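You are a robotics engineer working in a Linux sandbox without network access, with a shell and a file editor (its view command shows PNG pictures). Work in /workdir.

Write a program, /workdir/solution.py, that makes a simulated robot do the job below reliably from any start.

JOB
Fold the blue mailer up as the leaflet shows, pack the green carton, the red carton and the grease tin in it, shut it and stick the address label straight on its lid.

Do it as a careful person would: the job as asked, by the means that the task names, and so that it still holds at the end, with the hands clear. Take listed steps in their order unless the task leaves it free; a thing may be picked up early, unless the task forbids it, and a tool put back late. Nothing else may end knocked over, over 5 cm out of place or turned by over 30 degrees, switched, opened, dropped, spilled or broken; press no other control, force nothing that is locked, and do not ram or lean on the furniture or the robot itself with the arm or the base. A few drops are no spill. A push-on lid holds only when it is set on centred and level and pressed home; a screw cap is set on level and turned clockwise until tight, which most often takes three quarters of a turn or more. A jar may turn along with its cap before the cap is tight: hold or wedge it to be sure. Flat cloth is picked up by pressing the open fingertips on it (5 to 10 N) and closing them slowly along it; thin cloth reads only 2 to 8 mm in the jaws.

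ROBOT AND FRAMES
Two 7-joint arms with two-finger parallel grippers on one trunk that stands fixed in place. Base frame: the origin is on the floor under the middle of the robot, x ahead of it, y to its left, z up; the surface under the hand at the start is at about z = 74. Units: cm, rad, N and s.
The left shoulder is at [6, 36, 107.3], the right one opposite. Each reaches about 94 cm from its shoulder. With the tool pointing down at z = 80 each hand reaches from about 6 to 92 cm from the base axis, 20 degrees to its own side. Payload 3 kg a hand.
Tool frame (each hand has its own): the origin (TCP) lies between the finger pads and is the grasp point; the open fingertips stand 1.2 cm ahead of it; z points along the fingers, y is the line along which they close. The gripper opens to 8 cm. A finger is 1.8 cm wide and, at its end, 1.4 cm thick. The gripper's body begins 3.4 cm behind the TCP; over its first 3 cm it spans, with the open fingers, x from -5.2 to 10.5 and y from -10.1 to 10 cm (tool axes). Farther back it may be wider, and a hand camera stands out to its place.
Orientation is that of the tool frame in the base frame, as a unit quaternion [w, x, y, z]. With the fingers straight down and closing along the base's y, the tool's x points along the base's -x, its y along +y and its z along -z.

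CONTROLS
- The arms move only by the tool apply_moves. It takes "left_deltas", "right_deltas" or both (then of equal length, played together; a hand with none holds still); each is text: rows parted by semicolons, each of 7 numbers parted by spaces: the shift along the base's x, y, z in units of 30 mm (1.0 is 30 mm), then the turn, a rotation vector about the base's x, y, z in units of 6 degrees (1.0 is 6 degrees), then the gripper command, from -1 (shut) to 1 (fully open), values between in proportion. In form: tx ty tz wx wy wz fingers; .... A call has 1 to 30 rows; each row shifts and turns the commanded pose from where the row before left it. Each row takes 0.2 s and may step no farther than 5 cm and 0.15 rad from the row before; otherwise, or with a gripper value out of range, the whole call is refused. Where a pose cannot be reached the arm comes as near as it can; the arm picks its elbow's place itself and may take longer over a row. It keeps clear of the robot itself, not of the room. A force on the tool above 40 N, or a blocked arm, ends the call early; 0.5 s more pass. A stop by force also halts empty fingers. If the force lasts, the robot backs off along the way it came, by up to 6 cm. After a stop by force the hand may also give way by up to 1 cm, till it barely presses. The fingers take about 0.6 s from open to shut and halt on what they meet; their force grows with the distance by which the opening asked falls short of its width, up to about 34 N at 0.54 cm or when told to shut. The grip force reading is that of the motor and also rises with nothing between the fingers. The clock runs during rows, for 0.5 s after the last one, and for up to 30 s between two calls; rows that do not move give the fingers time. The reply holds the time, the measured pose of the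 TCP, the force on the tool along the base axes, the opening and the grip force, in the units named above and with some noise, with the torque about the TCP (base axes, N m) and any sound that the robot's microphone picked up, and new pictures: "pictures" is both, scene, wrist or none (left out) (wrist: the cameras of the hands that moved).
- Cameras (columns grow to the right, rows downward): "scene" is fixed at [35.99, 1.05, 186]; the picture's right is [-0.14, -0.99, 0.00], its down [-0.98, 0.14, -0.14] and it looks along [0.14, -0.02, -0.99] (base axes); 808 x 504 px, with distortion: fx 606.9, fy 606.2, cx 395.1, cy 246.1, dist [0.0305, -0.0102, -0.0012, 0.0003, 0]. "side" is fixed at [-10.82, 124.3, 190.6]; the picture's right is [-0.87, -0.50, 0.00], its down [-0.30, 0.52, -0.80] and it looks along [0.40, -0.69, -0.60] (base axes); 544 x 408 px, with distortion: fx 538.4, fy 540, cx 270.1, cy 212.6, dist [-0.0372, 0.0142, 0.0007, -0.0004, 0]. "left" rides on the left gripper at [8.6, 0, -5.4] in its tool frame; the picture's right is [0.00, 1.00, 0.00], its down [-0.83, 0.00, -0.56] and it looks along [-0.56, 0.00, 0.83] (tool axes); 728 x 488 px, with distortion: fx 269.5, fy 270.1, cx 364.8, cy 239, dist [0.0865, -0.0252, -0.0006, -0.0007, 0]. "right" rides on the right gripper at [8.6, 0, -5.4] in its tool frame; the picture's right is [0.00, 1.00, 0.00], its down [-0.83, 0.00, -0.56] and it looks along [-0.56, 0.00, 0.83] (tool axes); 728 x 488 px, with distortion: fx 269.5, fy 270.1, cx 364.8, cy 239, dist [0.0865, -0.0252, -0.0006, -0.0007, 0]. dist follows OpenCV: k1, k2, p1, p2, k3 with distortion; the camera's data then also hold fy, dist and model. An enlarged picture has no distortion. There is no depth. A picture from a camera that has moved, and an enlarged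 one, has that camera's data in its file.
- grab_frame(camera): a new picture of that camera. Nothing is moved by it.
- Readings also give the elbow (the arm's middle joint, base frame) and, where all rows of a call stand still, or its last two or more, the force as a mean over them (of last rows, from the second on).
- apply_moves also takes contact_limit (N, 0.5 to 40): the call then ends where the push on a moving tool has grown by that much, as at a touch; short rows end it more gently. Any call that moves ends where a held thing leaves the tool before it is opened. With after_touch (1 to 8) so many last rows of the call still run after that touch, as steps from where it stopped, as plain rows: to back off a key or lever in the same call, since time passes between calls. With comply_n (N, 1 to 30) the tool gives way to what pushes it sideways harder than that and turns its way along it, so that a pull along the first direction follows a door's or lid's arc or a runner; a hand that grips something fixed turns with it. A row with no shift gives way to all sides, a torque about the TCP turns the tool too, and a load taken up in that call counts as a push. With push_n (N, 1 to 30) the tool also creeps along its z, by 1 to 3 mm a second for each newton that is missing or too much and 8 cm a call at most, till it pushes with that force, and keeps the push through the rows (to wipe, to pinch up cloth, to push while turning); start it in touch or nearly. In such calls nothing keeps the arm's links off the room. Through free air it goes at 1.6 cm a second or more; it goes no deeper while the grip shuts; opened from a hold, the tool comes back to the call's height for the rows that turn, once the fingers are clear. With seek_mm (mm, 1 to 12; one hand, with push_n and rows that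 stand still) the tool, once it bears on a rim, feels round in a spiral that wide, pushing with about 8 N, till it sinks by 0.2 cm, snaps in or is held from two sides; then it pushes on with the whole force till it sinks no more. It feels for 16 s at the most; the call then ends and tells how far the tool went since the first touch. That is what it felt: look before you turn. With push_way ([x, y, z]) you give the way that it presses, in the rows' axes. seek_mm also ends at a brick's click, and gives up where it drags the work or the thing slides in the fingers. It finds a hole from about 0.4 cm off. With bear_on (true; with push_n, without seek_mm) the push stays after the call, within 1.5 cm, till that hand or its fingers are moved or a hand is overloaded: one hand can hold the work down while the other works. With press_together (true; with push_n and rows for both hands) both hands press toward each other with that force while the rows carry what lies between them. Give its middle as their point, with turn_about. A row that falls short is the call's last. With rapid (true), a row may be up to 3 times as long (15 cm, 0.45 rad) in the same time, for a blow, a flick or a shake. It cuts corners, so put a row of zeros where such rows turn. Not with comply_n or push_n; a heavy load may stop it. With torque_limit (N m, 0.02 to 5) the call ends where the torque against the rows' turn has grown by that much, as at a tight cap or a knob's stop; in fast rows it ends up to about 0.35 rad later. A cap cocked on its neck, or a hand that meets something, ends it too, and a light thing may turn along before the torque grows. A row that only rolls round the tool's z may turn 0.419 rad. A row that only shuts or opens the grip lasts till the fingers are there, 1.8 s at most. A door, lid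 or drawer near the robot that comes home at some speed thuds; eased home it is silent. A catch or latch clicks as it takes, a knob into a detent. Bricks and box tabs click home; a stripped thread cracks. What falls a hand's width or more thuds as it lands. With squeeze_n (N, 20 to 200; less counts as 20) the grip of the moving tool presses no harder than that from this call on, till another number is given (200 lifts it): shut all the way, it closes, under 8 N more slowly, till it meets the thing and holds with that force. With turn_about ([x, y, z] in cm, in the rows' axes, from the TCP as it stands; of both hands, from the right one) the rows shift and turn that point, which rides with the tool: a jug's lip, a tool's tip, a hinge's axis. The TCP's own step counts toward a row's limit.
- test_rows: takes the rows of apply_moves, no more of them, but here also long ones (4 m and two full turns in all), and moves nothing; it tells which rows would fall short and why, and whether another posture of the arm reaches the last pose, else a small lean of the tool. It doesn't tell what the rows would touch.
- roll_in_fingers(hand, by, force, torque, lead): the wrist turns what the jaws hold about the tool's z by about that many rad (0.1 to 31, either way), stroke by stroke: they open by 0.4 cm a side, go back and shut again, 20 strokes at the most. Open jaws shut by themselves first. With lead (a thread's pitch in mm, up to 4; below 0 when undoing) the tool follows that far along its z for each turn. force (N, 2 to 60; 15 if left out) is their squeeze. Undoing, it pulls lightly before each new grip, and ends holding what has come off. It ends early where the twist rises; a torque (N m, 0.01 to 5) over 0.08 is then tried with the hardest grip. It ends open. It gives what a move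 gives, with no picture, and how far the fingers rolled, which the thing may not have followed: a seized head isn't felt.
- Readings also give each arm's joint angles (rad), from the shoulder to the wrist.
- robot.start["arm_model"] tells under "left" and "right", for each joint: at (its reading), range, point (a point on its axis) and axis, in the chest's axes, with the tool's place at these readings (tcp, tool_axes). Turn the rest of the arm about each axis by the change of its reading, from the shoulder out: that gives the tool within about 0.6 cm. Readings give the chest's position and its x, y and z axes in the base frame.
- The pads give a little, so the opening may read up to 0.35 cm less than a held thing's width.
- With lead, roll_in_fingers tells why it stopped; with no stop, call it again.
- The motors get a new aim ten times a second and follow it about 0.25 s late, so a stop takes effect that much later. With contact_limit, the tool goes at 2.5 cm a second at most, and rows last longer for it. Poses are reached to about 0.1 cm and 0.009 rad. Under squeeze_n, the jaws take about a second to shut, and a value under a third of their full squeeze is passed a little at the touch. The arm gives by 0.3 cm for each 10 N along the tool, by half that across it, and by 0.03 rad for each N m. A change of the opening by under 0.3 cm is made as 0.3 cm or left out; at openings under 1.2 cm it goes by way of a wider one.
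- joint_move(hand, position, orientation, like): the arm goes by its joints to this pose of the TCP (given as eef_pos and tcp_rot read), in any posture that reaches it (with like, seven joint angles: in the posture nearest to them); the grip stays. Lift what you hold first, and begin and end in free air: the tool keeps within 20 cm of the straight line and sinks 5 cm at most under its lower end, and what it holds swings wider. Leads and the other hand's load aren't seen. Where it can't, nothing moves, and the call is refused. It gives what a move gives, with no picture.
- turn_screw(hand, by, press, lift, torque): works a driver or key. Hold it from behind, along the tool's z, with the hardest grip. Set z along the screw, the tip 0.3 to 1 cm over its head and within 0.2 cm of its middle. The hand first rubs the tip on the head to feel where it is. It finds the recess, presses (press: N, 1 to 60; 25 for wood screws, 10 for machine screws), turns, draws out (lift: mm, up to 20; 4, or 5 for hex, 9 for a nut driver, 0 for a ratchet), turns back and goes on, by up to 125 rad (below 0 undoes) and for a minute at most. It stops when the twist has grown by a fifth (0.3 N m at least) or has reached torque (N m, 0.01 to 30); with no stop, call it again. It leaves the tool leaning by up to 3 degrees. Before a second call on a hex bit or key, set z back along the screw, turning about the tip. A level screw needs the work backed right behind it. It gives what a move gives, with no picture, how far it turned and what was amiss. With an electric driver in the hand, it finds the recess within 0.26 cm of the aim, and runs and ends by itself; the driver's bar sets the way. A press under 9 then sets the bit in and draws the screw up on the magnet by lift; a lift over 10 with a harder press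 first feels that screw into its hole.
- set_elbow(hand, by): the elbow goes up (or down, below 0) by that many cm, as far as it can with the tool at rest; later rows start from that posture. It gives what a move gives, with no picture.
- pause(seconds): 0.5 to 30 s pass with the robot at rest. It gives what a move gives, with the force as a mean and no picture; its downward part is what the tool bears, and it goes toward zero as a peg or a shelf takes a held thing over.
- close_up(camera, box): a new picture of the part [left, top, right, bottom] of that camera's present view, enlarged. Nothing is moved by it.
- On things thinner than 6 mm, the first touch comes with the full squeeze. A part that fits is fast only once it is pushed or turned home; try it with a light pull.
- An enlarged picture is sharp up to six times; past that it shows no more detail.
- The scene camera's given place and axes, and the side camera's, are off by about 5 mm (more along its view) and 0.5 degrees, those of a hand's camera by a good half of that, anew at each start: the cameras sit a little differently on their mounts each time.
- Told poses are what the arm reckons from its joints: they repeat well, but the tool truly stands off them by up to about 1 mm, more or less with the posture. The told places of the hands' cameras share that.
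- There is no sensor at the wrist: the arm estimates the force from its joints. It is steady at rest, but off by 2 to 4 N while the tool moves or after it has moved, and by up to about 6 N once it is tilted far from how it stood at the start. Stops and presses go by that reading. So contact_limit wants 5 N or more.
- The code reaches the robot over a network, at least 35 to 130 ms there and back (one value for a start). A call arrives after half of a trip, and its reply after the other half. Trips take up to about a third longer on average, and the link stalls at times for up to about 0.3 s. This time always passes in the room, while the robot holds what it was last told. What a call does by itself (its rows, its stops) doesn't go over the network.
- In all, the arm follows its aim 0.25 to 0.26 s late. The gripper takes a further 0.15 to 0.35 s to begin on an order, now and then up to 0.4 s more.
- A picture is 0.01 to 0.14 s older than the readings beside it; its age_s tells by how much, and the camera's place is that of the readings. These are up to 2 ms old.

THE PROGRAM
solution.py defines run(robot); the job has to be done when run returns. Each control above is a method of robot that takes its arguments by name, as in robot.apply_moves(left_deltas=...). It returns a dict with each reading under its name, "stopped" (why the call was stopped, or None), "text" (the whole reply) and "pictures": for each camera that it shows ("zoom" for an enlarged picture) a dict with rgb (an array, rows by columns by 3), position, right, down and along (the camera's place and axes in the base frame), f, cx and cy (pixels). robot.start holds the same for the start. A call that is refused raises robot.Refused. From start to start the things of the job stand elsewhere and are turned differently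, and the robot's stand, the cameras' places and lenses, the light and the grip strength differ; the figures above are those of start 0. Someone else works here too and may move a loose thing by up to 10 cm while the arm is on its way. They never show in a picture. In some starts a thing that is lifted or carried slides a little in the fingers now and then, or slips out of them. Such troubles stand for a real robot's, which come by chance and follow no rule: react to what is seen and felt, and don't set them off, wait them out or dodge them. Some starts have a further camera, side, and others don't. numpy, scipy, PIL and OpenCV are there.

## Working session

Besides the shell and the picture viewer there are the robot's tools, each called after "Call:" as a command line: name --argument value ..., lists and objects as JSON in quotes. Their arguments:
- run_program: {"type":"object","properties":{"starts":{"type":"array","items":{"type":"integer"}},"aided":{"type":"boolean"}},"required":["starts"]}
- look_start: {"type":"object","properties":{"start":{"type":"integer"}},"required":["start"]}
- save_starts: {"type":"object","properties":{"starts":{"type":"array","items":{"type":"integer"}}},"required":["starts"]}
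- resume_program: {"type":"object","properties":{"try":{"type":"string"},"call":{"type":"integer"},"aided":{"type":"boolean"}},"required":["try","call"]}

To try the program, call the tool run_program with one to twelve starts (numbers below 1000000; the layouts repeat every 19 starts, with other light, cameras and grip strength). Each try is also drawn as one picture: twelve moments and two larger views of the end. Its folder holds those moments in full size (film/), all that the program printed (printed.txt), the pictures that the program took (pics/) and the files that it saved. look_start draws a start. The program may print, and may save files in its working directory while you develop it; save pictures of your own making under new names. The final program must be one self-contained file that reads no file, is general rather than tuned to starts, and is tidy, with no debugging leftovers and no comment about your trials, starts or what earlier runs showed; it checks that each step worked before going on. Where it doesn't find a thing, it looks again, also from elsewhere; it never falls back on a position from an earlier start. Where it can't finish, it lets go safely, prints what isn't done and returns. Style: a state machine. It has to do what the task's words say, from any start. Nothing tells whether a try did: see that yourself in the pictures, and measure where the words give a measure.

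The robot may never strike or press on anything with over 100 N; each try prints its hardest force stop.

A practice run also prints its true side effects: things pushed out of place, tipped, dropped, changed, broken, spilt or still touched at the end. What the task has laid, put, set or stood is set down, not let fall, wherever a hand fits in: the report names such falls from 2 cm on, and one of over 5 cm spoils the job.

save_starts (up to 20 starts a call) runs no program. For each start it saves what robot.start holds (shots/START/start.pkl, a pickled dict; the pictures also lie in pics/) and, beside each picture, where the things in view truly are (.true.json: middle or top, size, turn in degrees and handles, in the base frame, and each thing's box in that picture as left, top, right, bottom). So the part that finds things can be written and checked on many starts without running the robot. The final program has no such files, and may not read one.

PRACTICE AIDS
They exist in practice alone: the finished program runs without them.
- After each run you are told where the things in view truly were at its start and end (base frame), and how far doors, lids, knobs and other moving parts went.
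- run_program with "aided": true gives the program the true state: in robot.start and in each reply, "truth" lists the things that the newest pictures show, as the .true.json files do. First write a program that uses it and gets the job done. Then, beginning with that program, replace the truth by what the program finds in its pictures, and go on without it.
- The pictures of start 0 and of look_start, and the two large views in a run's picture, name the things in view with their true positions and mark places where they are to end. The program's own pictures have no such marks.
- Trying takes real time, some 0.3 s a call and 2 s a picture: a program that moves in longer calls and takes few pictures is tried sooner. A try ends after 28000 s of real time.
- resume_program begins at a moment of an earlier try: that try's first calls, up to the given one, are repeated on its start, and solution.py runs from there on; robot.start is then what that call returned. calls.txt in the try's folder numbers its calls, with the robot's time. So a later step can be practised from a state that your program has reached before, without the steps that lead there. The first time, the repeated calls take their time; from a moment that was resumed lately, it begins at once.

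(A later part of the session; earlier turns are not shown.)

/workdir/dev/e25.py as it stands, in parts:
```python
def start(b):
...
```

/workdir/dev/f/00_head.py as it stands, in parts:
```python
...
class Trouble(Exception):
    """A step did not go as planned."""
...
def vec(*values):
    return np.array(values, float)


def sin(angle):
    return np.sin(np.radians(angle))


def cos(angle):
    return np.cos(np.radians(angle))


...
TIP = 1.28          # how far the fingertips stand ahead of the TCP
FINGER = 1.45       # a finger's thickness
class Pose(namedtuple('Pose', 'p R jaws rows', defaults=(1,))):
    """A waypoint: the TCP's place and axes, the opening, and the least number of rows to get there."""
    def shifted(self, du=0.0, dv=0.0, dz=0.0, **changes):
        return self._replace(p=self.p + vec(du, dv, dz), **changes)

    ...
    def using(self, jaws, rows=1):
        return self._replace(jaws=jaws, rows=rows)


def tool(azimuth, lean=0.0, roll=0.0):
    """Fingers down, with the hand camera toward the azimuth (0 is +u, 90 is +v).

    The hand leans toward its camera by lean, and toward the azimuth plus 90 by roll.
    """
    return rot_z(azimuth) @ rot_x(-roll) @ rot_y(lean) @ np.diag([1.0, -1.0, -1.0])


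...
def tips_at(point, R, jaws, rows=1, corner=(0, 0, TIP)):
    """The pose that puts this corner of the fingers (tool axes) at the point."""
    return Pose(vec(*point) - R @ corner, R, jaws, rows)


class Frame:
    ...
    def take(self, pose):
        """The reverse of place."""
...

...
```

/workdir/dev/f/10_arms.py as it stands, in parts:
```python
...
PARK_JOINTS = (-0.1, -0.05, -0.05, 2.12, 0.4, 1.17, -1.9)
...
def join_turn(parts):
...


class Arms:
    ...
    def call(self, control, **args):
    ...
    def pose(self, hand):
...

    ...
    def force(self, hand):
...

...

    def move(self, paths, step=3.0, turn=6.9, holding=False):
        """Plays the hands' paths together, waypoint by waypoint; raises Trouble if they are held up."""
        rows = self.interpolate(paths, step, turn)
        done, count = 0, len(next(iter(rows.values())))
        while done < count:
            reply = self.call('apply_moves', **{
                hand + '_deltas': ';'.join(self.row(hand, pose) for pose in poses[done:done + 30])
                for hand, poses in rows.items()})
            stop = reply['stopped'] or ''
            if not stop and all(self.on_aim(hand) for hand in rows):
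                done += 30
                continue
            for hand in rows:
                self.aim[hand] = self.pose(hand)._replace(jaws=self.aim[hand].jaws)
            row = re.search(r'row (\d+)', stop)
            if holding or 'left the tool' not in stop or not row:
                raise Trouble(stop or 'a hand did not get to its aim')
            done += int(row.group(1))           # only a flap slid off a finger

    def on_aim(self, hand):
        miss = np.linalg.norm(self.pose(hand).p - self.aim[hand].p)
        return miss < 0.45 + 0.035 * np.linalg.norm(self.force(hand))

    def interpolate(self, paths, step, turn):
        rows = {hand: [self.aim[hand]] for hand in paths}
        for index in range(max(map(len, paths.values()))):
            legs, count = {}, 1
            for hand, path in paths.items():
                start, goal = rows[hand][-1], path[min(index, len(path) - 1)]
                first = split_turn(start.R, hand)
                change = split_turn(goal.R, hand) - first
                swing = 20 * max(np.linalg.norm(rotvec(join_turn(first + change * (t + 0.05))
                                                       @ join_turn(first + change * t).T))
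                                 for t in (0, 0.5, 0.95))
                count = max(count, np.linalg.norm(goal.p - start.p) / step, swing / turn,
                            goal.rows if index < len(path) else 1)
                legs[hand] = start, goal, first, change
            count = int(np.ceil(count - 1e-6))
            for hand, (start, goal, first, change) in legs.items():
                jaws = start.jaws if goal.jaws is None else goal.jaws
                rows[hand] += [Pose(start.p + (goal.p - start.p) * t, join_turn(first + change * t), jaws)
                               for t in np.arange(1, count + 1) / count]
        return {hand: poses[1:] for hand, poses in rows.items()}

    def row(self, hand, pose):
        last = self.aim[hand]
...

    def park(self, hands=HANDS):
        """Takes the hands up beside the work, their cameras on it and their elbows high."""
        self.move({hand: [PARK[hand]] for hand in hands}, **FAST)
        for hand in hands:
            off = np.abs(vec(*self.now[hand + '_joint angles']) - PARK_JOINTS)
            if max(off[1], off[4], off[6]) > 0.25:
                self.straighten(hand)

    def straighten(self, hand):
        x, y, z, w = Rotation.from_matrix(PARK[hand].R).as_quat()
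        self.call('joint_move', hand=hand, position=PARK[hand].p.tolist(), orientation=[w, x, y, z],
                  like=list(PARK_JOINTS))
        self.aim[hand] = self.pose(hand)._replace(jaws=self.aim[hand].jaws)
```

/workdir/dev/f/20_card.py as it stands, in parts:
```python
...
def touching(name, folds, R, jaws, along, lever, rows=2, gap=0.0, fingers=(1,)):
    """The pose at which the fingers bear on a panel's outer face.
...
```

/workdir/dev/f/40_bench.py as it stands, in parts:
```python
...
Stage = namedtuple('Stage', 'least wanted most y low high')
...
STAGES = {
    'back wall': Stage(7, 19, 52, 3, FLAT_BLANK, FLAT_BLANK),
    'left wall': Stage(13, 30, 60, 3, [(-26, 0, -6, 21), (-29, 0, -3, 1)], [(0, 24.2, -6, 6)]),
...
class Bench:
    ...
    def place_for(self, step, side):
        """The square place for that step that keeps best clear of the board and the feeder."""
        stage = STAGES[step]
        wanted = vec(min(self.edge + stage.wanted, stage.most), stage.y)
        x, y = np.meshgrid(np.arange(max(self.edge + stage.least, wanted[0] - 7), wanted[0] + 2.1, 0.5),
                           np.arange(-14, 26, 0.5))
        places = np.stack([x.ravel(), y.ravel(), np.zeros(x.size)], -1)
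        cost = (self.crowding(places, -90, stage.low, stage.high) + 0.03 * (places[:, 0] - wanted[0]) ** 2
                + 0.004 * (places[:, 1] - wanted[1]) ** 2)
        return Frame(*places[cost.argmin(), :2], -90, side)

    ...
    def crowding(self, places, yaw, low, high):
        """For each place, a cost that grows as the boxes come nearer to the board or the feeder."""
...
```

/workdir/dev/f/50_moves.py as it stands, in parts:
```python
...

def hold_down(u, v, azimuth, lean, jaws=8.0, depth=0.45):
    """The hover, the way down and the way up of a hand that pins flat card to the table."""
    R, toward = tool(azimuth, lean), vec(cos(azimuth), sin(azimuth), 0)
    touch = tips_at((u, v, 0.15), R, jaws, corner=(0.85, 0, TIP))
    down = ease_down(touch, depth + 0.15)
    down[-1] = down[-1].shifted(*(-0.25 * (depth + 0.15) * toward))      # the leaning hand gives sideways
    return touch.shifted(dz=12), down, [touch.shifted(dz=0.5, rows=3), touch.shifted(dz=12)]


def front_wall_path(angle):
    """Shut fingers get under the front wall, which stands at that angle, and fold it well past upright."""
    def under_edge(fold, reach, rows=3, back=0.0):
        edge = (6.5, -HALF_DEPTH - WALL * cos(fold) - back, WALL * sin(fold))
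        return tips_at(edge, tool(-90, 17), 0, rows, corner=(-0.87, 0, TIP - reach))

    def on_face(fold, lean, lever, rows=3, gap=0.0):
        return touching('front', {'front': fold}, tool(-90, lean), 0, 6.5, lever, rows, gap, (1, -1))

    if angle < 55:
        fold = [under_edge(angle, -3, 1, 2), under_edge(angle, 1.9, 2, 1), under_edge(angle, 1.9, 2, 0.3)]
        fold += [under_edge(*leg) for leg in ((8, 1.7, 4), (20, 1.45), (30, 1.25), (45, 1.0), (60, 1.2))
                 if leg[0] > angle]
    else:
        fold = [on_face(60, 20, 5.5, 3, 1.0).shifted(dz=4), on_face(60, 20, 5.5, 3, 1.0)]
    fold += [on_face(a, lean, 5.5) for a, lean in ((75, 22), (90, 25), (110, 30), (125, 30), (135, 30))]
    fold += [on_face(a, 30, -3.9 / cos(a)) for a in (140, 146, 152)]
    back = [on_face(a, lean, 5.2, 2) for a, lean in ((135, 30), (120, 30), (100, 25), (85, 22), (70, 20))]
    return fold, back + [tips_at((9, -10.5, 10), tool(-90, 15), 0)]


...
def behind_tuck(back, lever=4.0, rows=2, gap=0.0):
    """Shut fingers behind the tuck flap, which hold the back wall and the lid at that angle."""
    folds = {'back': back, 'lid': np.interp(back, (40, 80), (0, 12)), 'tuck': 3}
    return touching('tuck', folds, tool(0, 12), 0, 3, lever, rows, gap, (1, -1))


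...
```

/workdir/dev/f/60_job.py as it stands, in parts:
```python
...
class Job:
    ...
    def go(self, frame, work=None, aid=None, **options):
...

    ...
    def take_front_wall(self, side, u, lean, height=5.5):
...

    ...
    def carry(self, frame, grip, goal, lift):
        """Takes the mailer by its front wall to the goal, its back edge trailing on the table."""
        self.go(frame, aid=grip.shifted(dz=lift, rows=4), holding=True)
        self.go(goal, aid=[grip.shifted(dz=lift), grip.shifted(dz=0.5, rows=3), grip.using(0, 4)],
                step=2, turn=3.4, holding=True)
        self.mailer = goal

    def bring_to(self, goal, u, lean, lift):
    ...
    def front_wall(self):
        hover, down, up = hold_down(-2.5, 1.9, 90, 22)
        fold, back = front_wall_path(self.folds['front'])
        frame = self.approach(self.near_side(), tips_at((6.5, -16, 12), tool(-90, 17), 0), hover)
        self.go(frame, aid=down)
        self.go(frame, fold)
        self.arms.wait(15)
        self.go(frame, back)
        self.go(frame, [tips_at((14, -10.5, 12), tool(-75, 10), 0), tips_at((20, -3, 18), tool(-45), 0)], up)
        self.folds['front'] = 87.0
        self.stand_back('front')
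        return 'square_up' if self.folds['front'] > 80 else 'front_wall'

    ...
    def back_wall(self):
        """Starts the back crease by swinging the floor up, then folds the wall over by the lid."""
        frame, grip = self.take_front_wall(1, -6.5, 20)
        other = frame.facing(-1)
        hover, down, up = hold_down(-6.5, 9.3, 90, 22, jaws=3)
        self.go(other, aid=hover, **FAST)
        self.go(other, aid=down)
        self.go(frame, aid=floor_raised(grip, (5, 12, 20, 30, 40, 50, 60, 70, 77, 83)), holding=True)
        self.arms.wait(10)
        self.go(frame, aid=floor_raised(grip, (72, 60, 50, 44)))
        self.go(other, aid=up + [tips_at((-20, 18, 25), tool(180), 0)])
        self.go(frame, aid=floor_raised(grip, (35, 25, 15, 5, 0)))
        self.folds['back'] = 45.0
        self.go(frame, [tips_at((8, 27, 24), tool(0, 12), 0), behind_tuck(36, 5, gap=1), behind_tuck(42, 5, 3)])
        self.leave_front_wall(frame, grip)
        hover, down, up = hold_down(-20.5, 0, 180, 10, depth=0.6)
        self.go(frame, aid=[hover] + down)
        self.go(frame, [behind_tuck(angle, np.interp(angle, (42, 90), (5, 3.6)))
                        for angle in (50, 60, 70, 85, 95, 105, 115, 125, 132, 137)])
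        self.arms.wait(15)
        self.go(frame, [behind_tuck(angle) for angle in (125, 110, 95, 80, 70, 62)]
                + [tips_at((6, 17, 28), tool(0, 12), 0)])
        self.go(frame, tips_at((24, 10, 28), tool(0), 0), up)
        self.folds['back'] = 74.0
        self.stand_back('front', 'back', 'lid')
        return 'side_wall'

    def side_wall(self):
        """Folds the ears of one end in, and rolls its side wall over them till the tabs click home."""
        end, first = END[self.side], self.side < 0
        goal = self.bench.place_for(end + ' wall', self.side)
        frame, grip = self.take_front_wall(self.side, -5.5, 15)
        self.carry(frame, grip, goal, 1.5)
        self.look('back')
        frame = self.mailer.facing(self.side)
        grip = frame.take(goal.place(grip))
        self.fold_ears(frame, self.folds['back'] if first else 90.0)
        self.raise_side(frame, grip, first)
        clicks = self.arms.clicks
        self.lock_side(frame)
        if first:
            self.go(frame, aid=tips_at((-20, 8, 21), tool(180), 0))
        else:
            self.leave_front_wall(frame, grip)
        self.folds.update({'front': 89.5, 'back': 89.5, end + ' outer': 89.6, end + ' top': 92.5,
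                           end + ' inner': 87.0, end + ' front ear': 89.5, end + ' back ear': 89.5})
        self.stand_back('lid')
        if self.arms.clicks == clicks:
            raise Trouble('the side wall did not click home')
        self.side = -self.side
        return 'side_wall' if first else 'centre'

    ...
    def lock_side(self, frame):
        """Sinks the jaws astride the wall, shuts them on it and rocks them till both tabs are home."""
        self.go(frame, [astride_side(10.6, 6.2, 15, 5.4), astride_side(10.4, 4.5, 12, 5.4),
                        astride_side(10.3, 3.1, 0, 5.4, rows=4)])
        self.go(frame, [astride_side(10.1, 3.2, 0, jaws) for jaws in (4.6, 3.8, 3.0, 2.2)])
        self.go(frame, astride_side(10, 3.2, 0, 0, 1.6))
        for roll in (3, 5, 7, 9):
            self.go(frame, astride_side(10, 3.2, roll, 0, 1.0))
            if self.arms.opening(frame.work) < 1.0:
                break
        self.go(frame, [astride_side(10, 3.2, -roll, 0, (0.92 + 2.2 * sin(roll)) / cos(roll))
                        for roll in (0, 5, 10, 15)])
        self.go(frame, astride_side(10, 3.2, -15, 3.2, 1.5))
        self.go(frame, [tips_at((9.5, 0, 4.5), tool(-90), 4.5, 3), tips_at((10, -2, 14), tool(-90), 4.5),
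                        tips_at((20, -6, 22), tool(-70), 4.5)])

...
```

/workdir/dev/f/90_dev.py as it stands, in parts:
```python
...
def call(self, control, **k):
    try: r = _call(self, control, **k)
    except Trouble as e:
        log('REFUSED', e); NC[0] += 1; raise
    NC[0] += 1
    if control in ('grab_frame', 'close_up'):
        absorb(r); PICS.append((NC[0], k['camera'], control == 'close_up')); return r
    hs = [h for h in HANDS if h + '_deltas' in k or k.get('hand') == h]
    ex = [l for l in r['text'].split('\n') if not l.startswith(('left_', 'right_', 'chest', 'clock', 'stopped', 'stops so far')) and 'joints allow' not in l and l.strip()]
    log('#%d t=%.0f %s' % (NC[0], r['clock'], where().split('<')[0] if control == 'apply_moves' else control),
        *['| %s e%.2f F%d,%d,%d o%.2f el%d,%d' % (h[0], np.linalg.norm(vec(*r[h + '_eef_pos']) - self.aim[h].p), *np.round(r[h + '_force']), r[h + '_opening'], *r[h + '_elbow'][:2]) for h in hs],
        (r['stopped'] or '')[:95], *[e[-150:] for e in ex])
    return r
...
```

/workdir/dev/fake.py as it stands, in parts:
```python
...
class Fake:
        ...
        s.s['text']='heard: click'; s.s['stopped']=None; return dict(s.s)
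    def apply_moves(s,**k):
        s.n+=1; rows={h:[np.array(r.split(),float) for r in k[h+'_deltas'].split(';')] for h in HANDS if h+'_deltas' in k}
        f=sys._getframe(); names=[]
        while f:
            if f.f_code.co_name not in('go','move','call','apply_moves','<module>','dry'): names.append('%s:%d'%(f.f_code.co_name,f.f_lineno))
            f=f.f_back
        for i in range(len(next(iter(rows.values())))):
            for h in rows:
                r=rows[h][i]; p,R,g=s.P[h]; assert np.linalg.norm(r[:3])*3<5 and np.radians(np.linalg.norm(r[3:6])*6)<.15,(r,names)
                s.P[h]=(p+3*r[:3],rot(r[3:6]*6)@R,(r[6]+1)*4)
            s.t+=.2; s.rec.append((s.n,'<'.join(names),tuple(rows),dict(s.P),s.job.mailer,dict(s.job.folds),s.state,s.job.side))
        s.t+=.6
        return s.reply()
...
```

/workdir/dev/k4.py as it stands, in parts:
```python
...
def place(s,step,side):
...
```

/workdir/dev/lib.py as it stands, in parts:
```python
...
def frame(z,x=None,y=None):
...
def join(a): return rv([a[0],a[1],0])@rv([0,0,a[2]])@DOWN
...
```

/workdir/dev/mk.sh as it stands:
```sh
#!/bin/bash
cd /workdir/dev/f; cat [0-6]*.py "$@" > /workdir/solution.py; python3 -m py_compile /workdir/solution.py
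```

```bash
cd /workdir/dev/f; python3 - <<'EOF'
s=open('10_arms.py').read()
a=s.index("    def move(self"); b=s.index("    def interpolate(")
s=s[:a]+'''    def move(self, paths, step=3.0, turn=6.9, holding=False):
        """Plays the hands' paths together, waypoint by waypoint; raises Trouble if they are held up."""
        hitches = 0
        while any(paths.values()):
            rows = self.interpolate(paths, step, turn)
            reply = self.play({hand: poses[:30] for hand, poses in rows.items()})
            stop, done = reply['stopped'] or '', 30
            short = re.search(r'\\(row (\\d+): [^;]*; short by ([\\d.]+) cm', reply['text'])
            slid = re.search(r'row (\\d+).*left the tool', stop)
            if stop or short or not all(self.on_aim(hand) for hand in rows):
                hitches += 1
                self.settle(rows)
                if slid and not holding:                        # only a flap slid off a finger
                    done = int(slid.group(1))
                elif short and not stop and float(short.group(2)) < 3:      # skirt what is out of reach
                    done = int(short.group(1))
                elif stop or short:
                    raise Trouble(stop or 'a hand cannot reach its aim')
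                else:
                    done = min(30, max(map(len, rows.values())) - 1)
                if hitches > 8:
                    raise Trouble('a hand does not get to its aim')
            paths = {hand: poses[done:] for hand, poses in rows.items()}

    def touch_down(self, hand, pose, limit=7.0):
        """Goes straight toward the pose till the hand, or what it holds, bears on something."""
        rows = self.interpolate({hand: [pose]}, 0.15, 3.0)
        if self.play({hand: rows[hand][:30]}, contact_limit=limit)['stopped']:
            self.settle([hand])

    def play(self, rows, **limits):
        return self.call('apply_moves', **limits, **{
            hand + '_deltas': ';'.join(self.row(hand, pose) for pose in poses) for hand, poses in rows.items()})

    def settle(self, hands):
        """After a stop the robot goes on from where the hands are."""
        for hand in hands:
            self.aim[hand] = self.pose(hand)._replace(jaws=self.aim[hand].jaws)

    def on_aim(self, hand):
        miss = np.linalg.norm(self.pose(hand).p - self.aim[hand].p)
        return miss < 0.45 + 0.035 * np.linalg.norm(self.force(hand))

'''+s[b:]
s=s.replace('''            off = np.abs(vec(*self.now[hand + '_joint angles']) - PARK_JOINTS)
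            if max(off[1], off[4], off[6]) > 0.25:
''','''            if np.abs(vec(*self.now[hand + '_joint angles']) - PARK_JOINTS)[[1, 4, 6]].max() > 0.07:
''')
s=s.replace('''                  like=list(PARK_JOINTS))
        self.aim[hand] = self.pose(hand)._replace(jaws=self.aim[hand].jaws)''','''                  like=list(PARK_JOINTS))
        self.settle([hand])''')
s=s.replace("rows[hand] += [Pose(start.p + (goal.p - start.p) * t, join_turn(first + change * t), jaws)","rows[hand] += [Pose(start.p + (goal.p - start.p) * t, join_turn(first + change * t), jaws)")
s=s.replace("count = int(np.ceil(count - 1e-6))","count = int(np.ceil(count - 0.01))")
open('10_arms.py','w').write(s)

s=open('50_moves.py').read()
s=s.replace("def hold_down(u, v, azimuth, lean, jaws=8.0, depth=0.45):","def hold_down(u, v, azimuth, lean, roll=0.0, jaws=8.0, depth=0.45):")
s=s.replace("R, toward = tool(azimuth, lean), vec(cos(azimuth), sin(azimuth), 0)\n    touch = tips_at((u, v, 0.15), R, jaws, corner=(0.85, 0, TIP))",
 "R, toward = tool(azimuth, lean, roll), vec(cos(azimuth), sin(azimuth), 0)\n    touch = tips_at((u, v, 0.15 + FINGER * sin(roll)), R, jaws, corner=(0.85, 0, TIP))")
s=s.replace("return fold, back + [tips_at((9, -10.5, 10), tool(-90, 15), 0)]","return fold, back + [tips_at((9, -9.5, 9.5), tool(-90, 10), 0)]")
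s=s.replace("touching('tuck', folds, tool(0, 12), 0, 3, lever, rows, gap, (1, -1))","touching('tuck', folds, tool(0, 18), 0, 4, lever, rows, gap, (1, -1))")
open('50_moves.py','w').write(s)

s=open('60_job.py').read()
s=s.replace("tips_at((6.5, -16, 12), tool(-90, 17), 0), hover)","tips_at((6.5, -15.5, 9), tool(-90, 12), 0), hover)")
s=s.replace("[tips_at((14, -10.5, 12), tool(-75, 10), 0), tips_at((20, -3, 18), tool(-45), 0)], up)","[tips_at((15, -3.5, 10), tool(-80), 0), tips_at((21, 1, 17), tool(-45), 0)], up)")
s=s.replace("hold_down(-6.5, 9.3, 90, 22, jaws=3)","hold_down(-7.5, 9.3, 90, 22, 8, jaws=0)")
s=s.replace("tips_at((8, 27, 24), tool(0, 12), 0)","tips_at((9, 26, 24), tool(0, 18), 0)").replace("tips_at((6, 17, 28), tool(0, 12), 0)","tips_at((7, 17, 28), tool(0, 18), 0)")
s=s.replace('''tips_at((10, -2, 14), tool(-90), 4.5),
                        tips_at((20, -6, 22), tool(-70), 4.5)])''','''tips_at((10, -1, 9.3), tool(-90), 4.5),
                        tips_at((17, -3, 11), tool(-90), 4.5), tips_at((23, -6, 20), tool(-70), 4.5)])''')
s=s.replace("frame, grip = self.take_front_wall(self.side, -5.5, 15)","frame, grip = self.take_front_wall(self.side, -5.5, 15 if first else 21)")
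s=s.replace('''        self.go(goal, aid=[grip.shifted(dz=lift), grip.shifted(dz=0.5, rows=3), grip.using(0, 4)],
                step=2, turn=3.4, holding=True)
        self.mailer = goal
''','''        self.go(goal, aid=grip.shifted(dz=lift), step=2, turn=3.4, holding=True)
        self.mailer = goal
        self.set_down(goal, grip)

    def set_down(self, frame, grip):
        """Lowers the mailer to the table, and takes a new grip if its wall has slid in the jaws."""
        self.arms.touch_down(frame.aid, frame.place(grip))
        if frame.take(self.arms.aim[frame.aid]).p[2] > grip.p[2] + 0.15:
            loose = frame.take(self.arms.aim[frame.aid]).using(1.6, 4)
            self.go(frame, aid=[loose, grip.using(1.6, 3), grip.using(0, 5)])
        else:
            self.go(frame, aid=grip)
''')
open('60_job.py','w').write(s)

s=open('40_bench.py').read()
s=s.replace('''        cost = (self.crowding(places, -90, stage.low, stage.high) + 0.03 * (places[:, 0] - wanted[0]) ** 2
                + 0.004 * (places[:, 1] - wanted[1]) ** 2)''','''        stretch = np.maximum(places[:, 0] + 0.44 * (places[:, 1] - stage.y) - stage.most, 0)
        cost = (self.crowding(places, -90, stage.low, stage.high) + 0.2 * stretch ** 2
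                + 0.03 * (places[:, 0] - wanted[0]) ** 2 + 0.004 * (places[:, 1] - wanted[1]) ** 2)''')
s=s.replace("'back wall': Stage(7, 19, 52, 3,","'back wall': Stage(7, 19, 50.5, 3,")
open('40_bench.py','w').write(s)
s=open('90_dev.py').read()
s=s.replace("e[-150:] for e in ex","e[-110:] for e in ex")
open('90_dev.py','w').write(s)
EOF
cd /workdir; export OMP_NUM_THREADS=1 OPENBLAS_NUM_THREADS=1; sed -i 's/def apply_moves(s,\*\*k):/def apply_moves(s,contact_limit=0,**k):/; s/not in(.go.,.move.,/not in("play","go","move",/' dev/fake.py; python3 dev/k6.py 37 | grep -v "^ELBOW\|^J\|^MISS"; python3 dev/k4.py 2>&1 | tail -22 | cut -c1-200
```

```text
NEAR front_wall:124 0.02[1,11,7,0] approach:41@front_wall 0.02[1,11,12,9] front_wall:121 0.03[1,12] front_wall:123 0.02[1] approach:41@side_wall 0.03[1,12,3,11] pick:278@pack 0.02[1,3,11] pick:280@pack 0.02[1,3,11] pick:281@pack 0.02[1,3,11] pack:260 0.02[3,11,1] take_label:384 0.10[1] approach:41@square_up 0.08[3] take_front_wall:50@square_up 0.09[3] park:133@front_wall 0.03[11]
FAR stick_label:402 0.25[12]
ARMS lock_side:239@side_wall2 0.29[3,7,6,11] lock_side:241@side_wall2 0.30[3,7,6,11] lock_side:242@side_wall2 1.47[3,11,6,7] wing:302 1.17[7,3,12,6] wing:306 1.44[7,3,6,8] crease_tuck:317 0.78[9,3,8,6] crease_tuck:319 0.78[9,3,8,6] crease_tuck:320 2.07[9,3,8,6] stick_label:408 -1.80[12,2,13,8] front_wall:124 0.86[6,13,16,5] front_wall:121 -1.84[6,13,16,8] front_wall:120 2.06[16,6] front_wall:123 -1.32[6,13,16,8]
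[-0.1, -0.05, -0.05, 2.12, 0.41, 1.17, -1.91]
0 28.5 (48,3) (58,-2) (58,13) (56,0) 
1 25.5 (44,-4) (56,-8) (56,10) (54,0) overhang@over card-board 0.2; carry@side-1 card-feeder 0.8
2 38 (50,-6) (59,-10) (60,8) (58,-2) 
3 24 (43,3) (54,3) (54,17) (52,0) front_wall@fron hand-stand 1.0; carry@squa card-board 0.8
4 29.5 (48,-2) (60,-6) (60,10) (58,0) 
5 29 (48,3) (59,3) (57,18) (57,0) 
6 43.5 (50,3) (58,8) (58,18) (58,0) 
7 34 (50,6) (59,6) (56,22) (58,0) 
8 40 (50,3) (59,2) (58,14) (58,0) overhang@over card-board 1.1
9 29 (48,2) (61,-1) (58,16) (57,0) overhang@over card-board 0.6
10 40 (50,-2) (62,-6) (60,11) (58,0) 
11 25.5 (44,1) (58,-1) (56,14) (54,0) 
12 39.5 (50,-8) (62,-10) (60,8) (58,-3) overhang@over card-board 0.2
13 39.5 (50,-4) (60,-10) (60,8) (58,-1) carry@squa card-board 0.9
14 34.5 (50,2) (60,4) (57,20) (58,0) raise_side@side1 hand-feeder 1.2
15 39 (50,-4) (54,-10) (58,9) (58,-1) overhang@over card-board 0.4
16 34 (50,3) (60,-2) (58,14) (58,0) 
17 34.5 (49,6) (62,4) (56,22) (58,0) carry@side-1 card-feeder 1.0
18 40 (50,-5) (60,-10) (60,9) (58,-1) 
```

```bash
cd /workdir/dev/f; ../mk.sh 90_dev.py 91_truth.py
```

```text
(no output)
```

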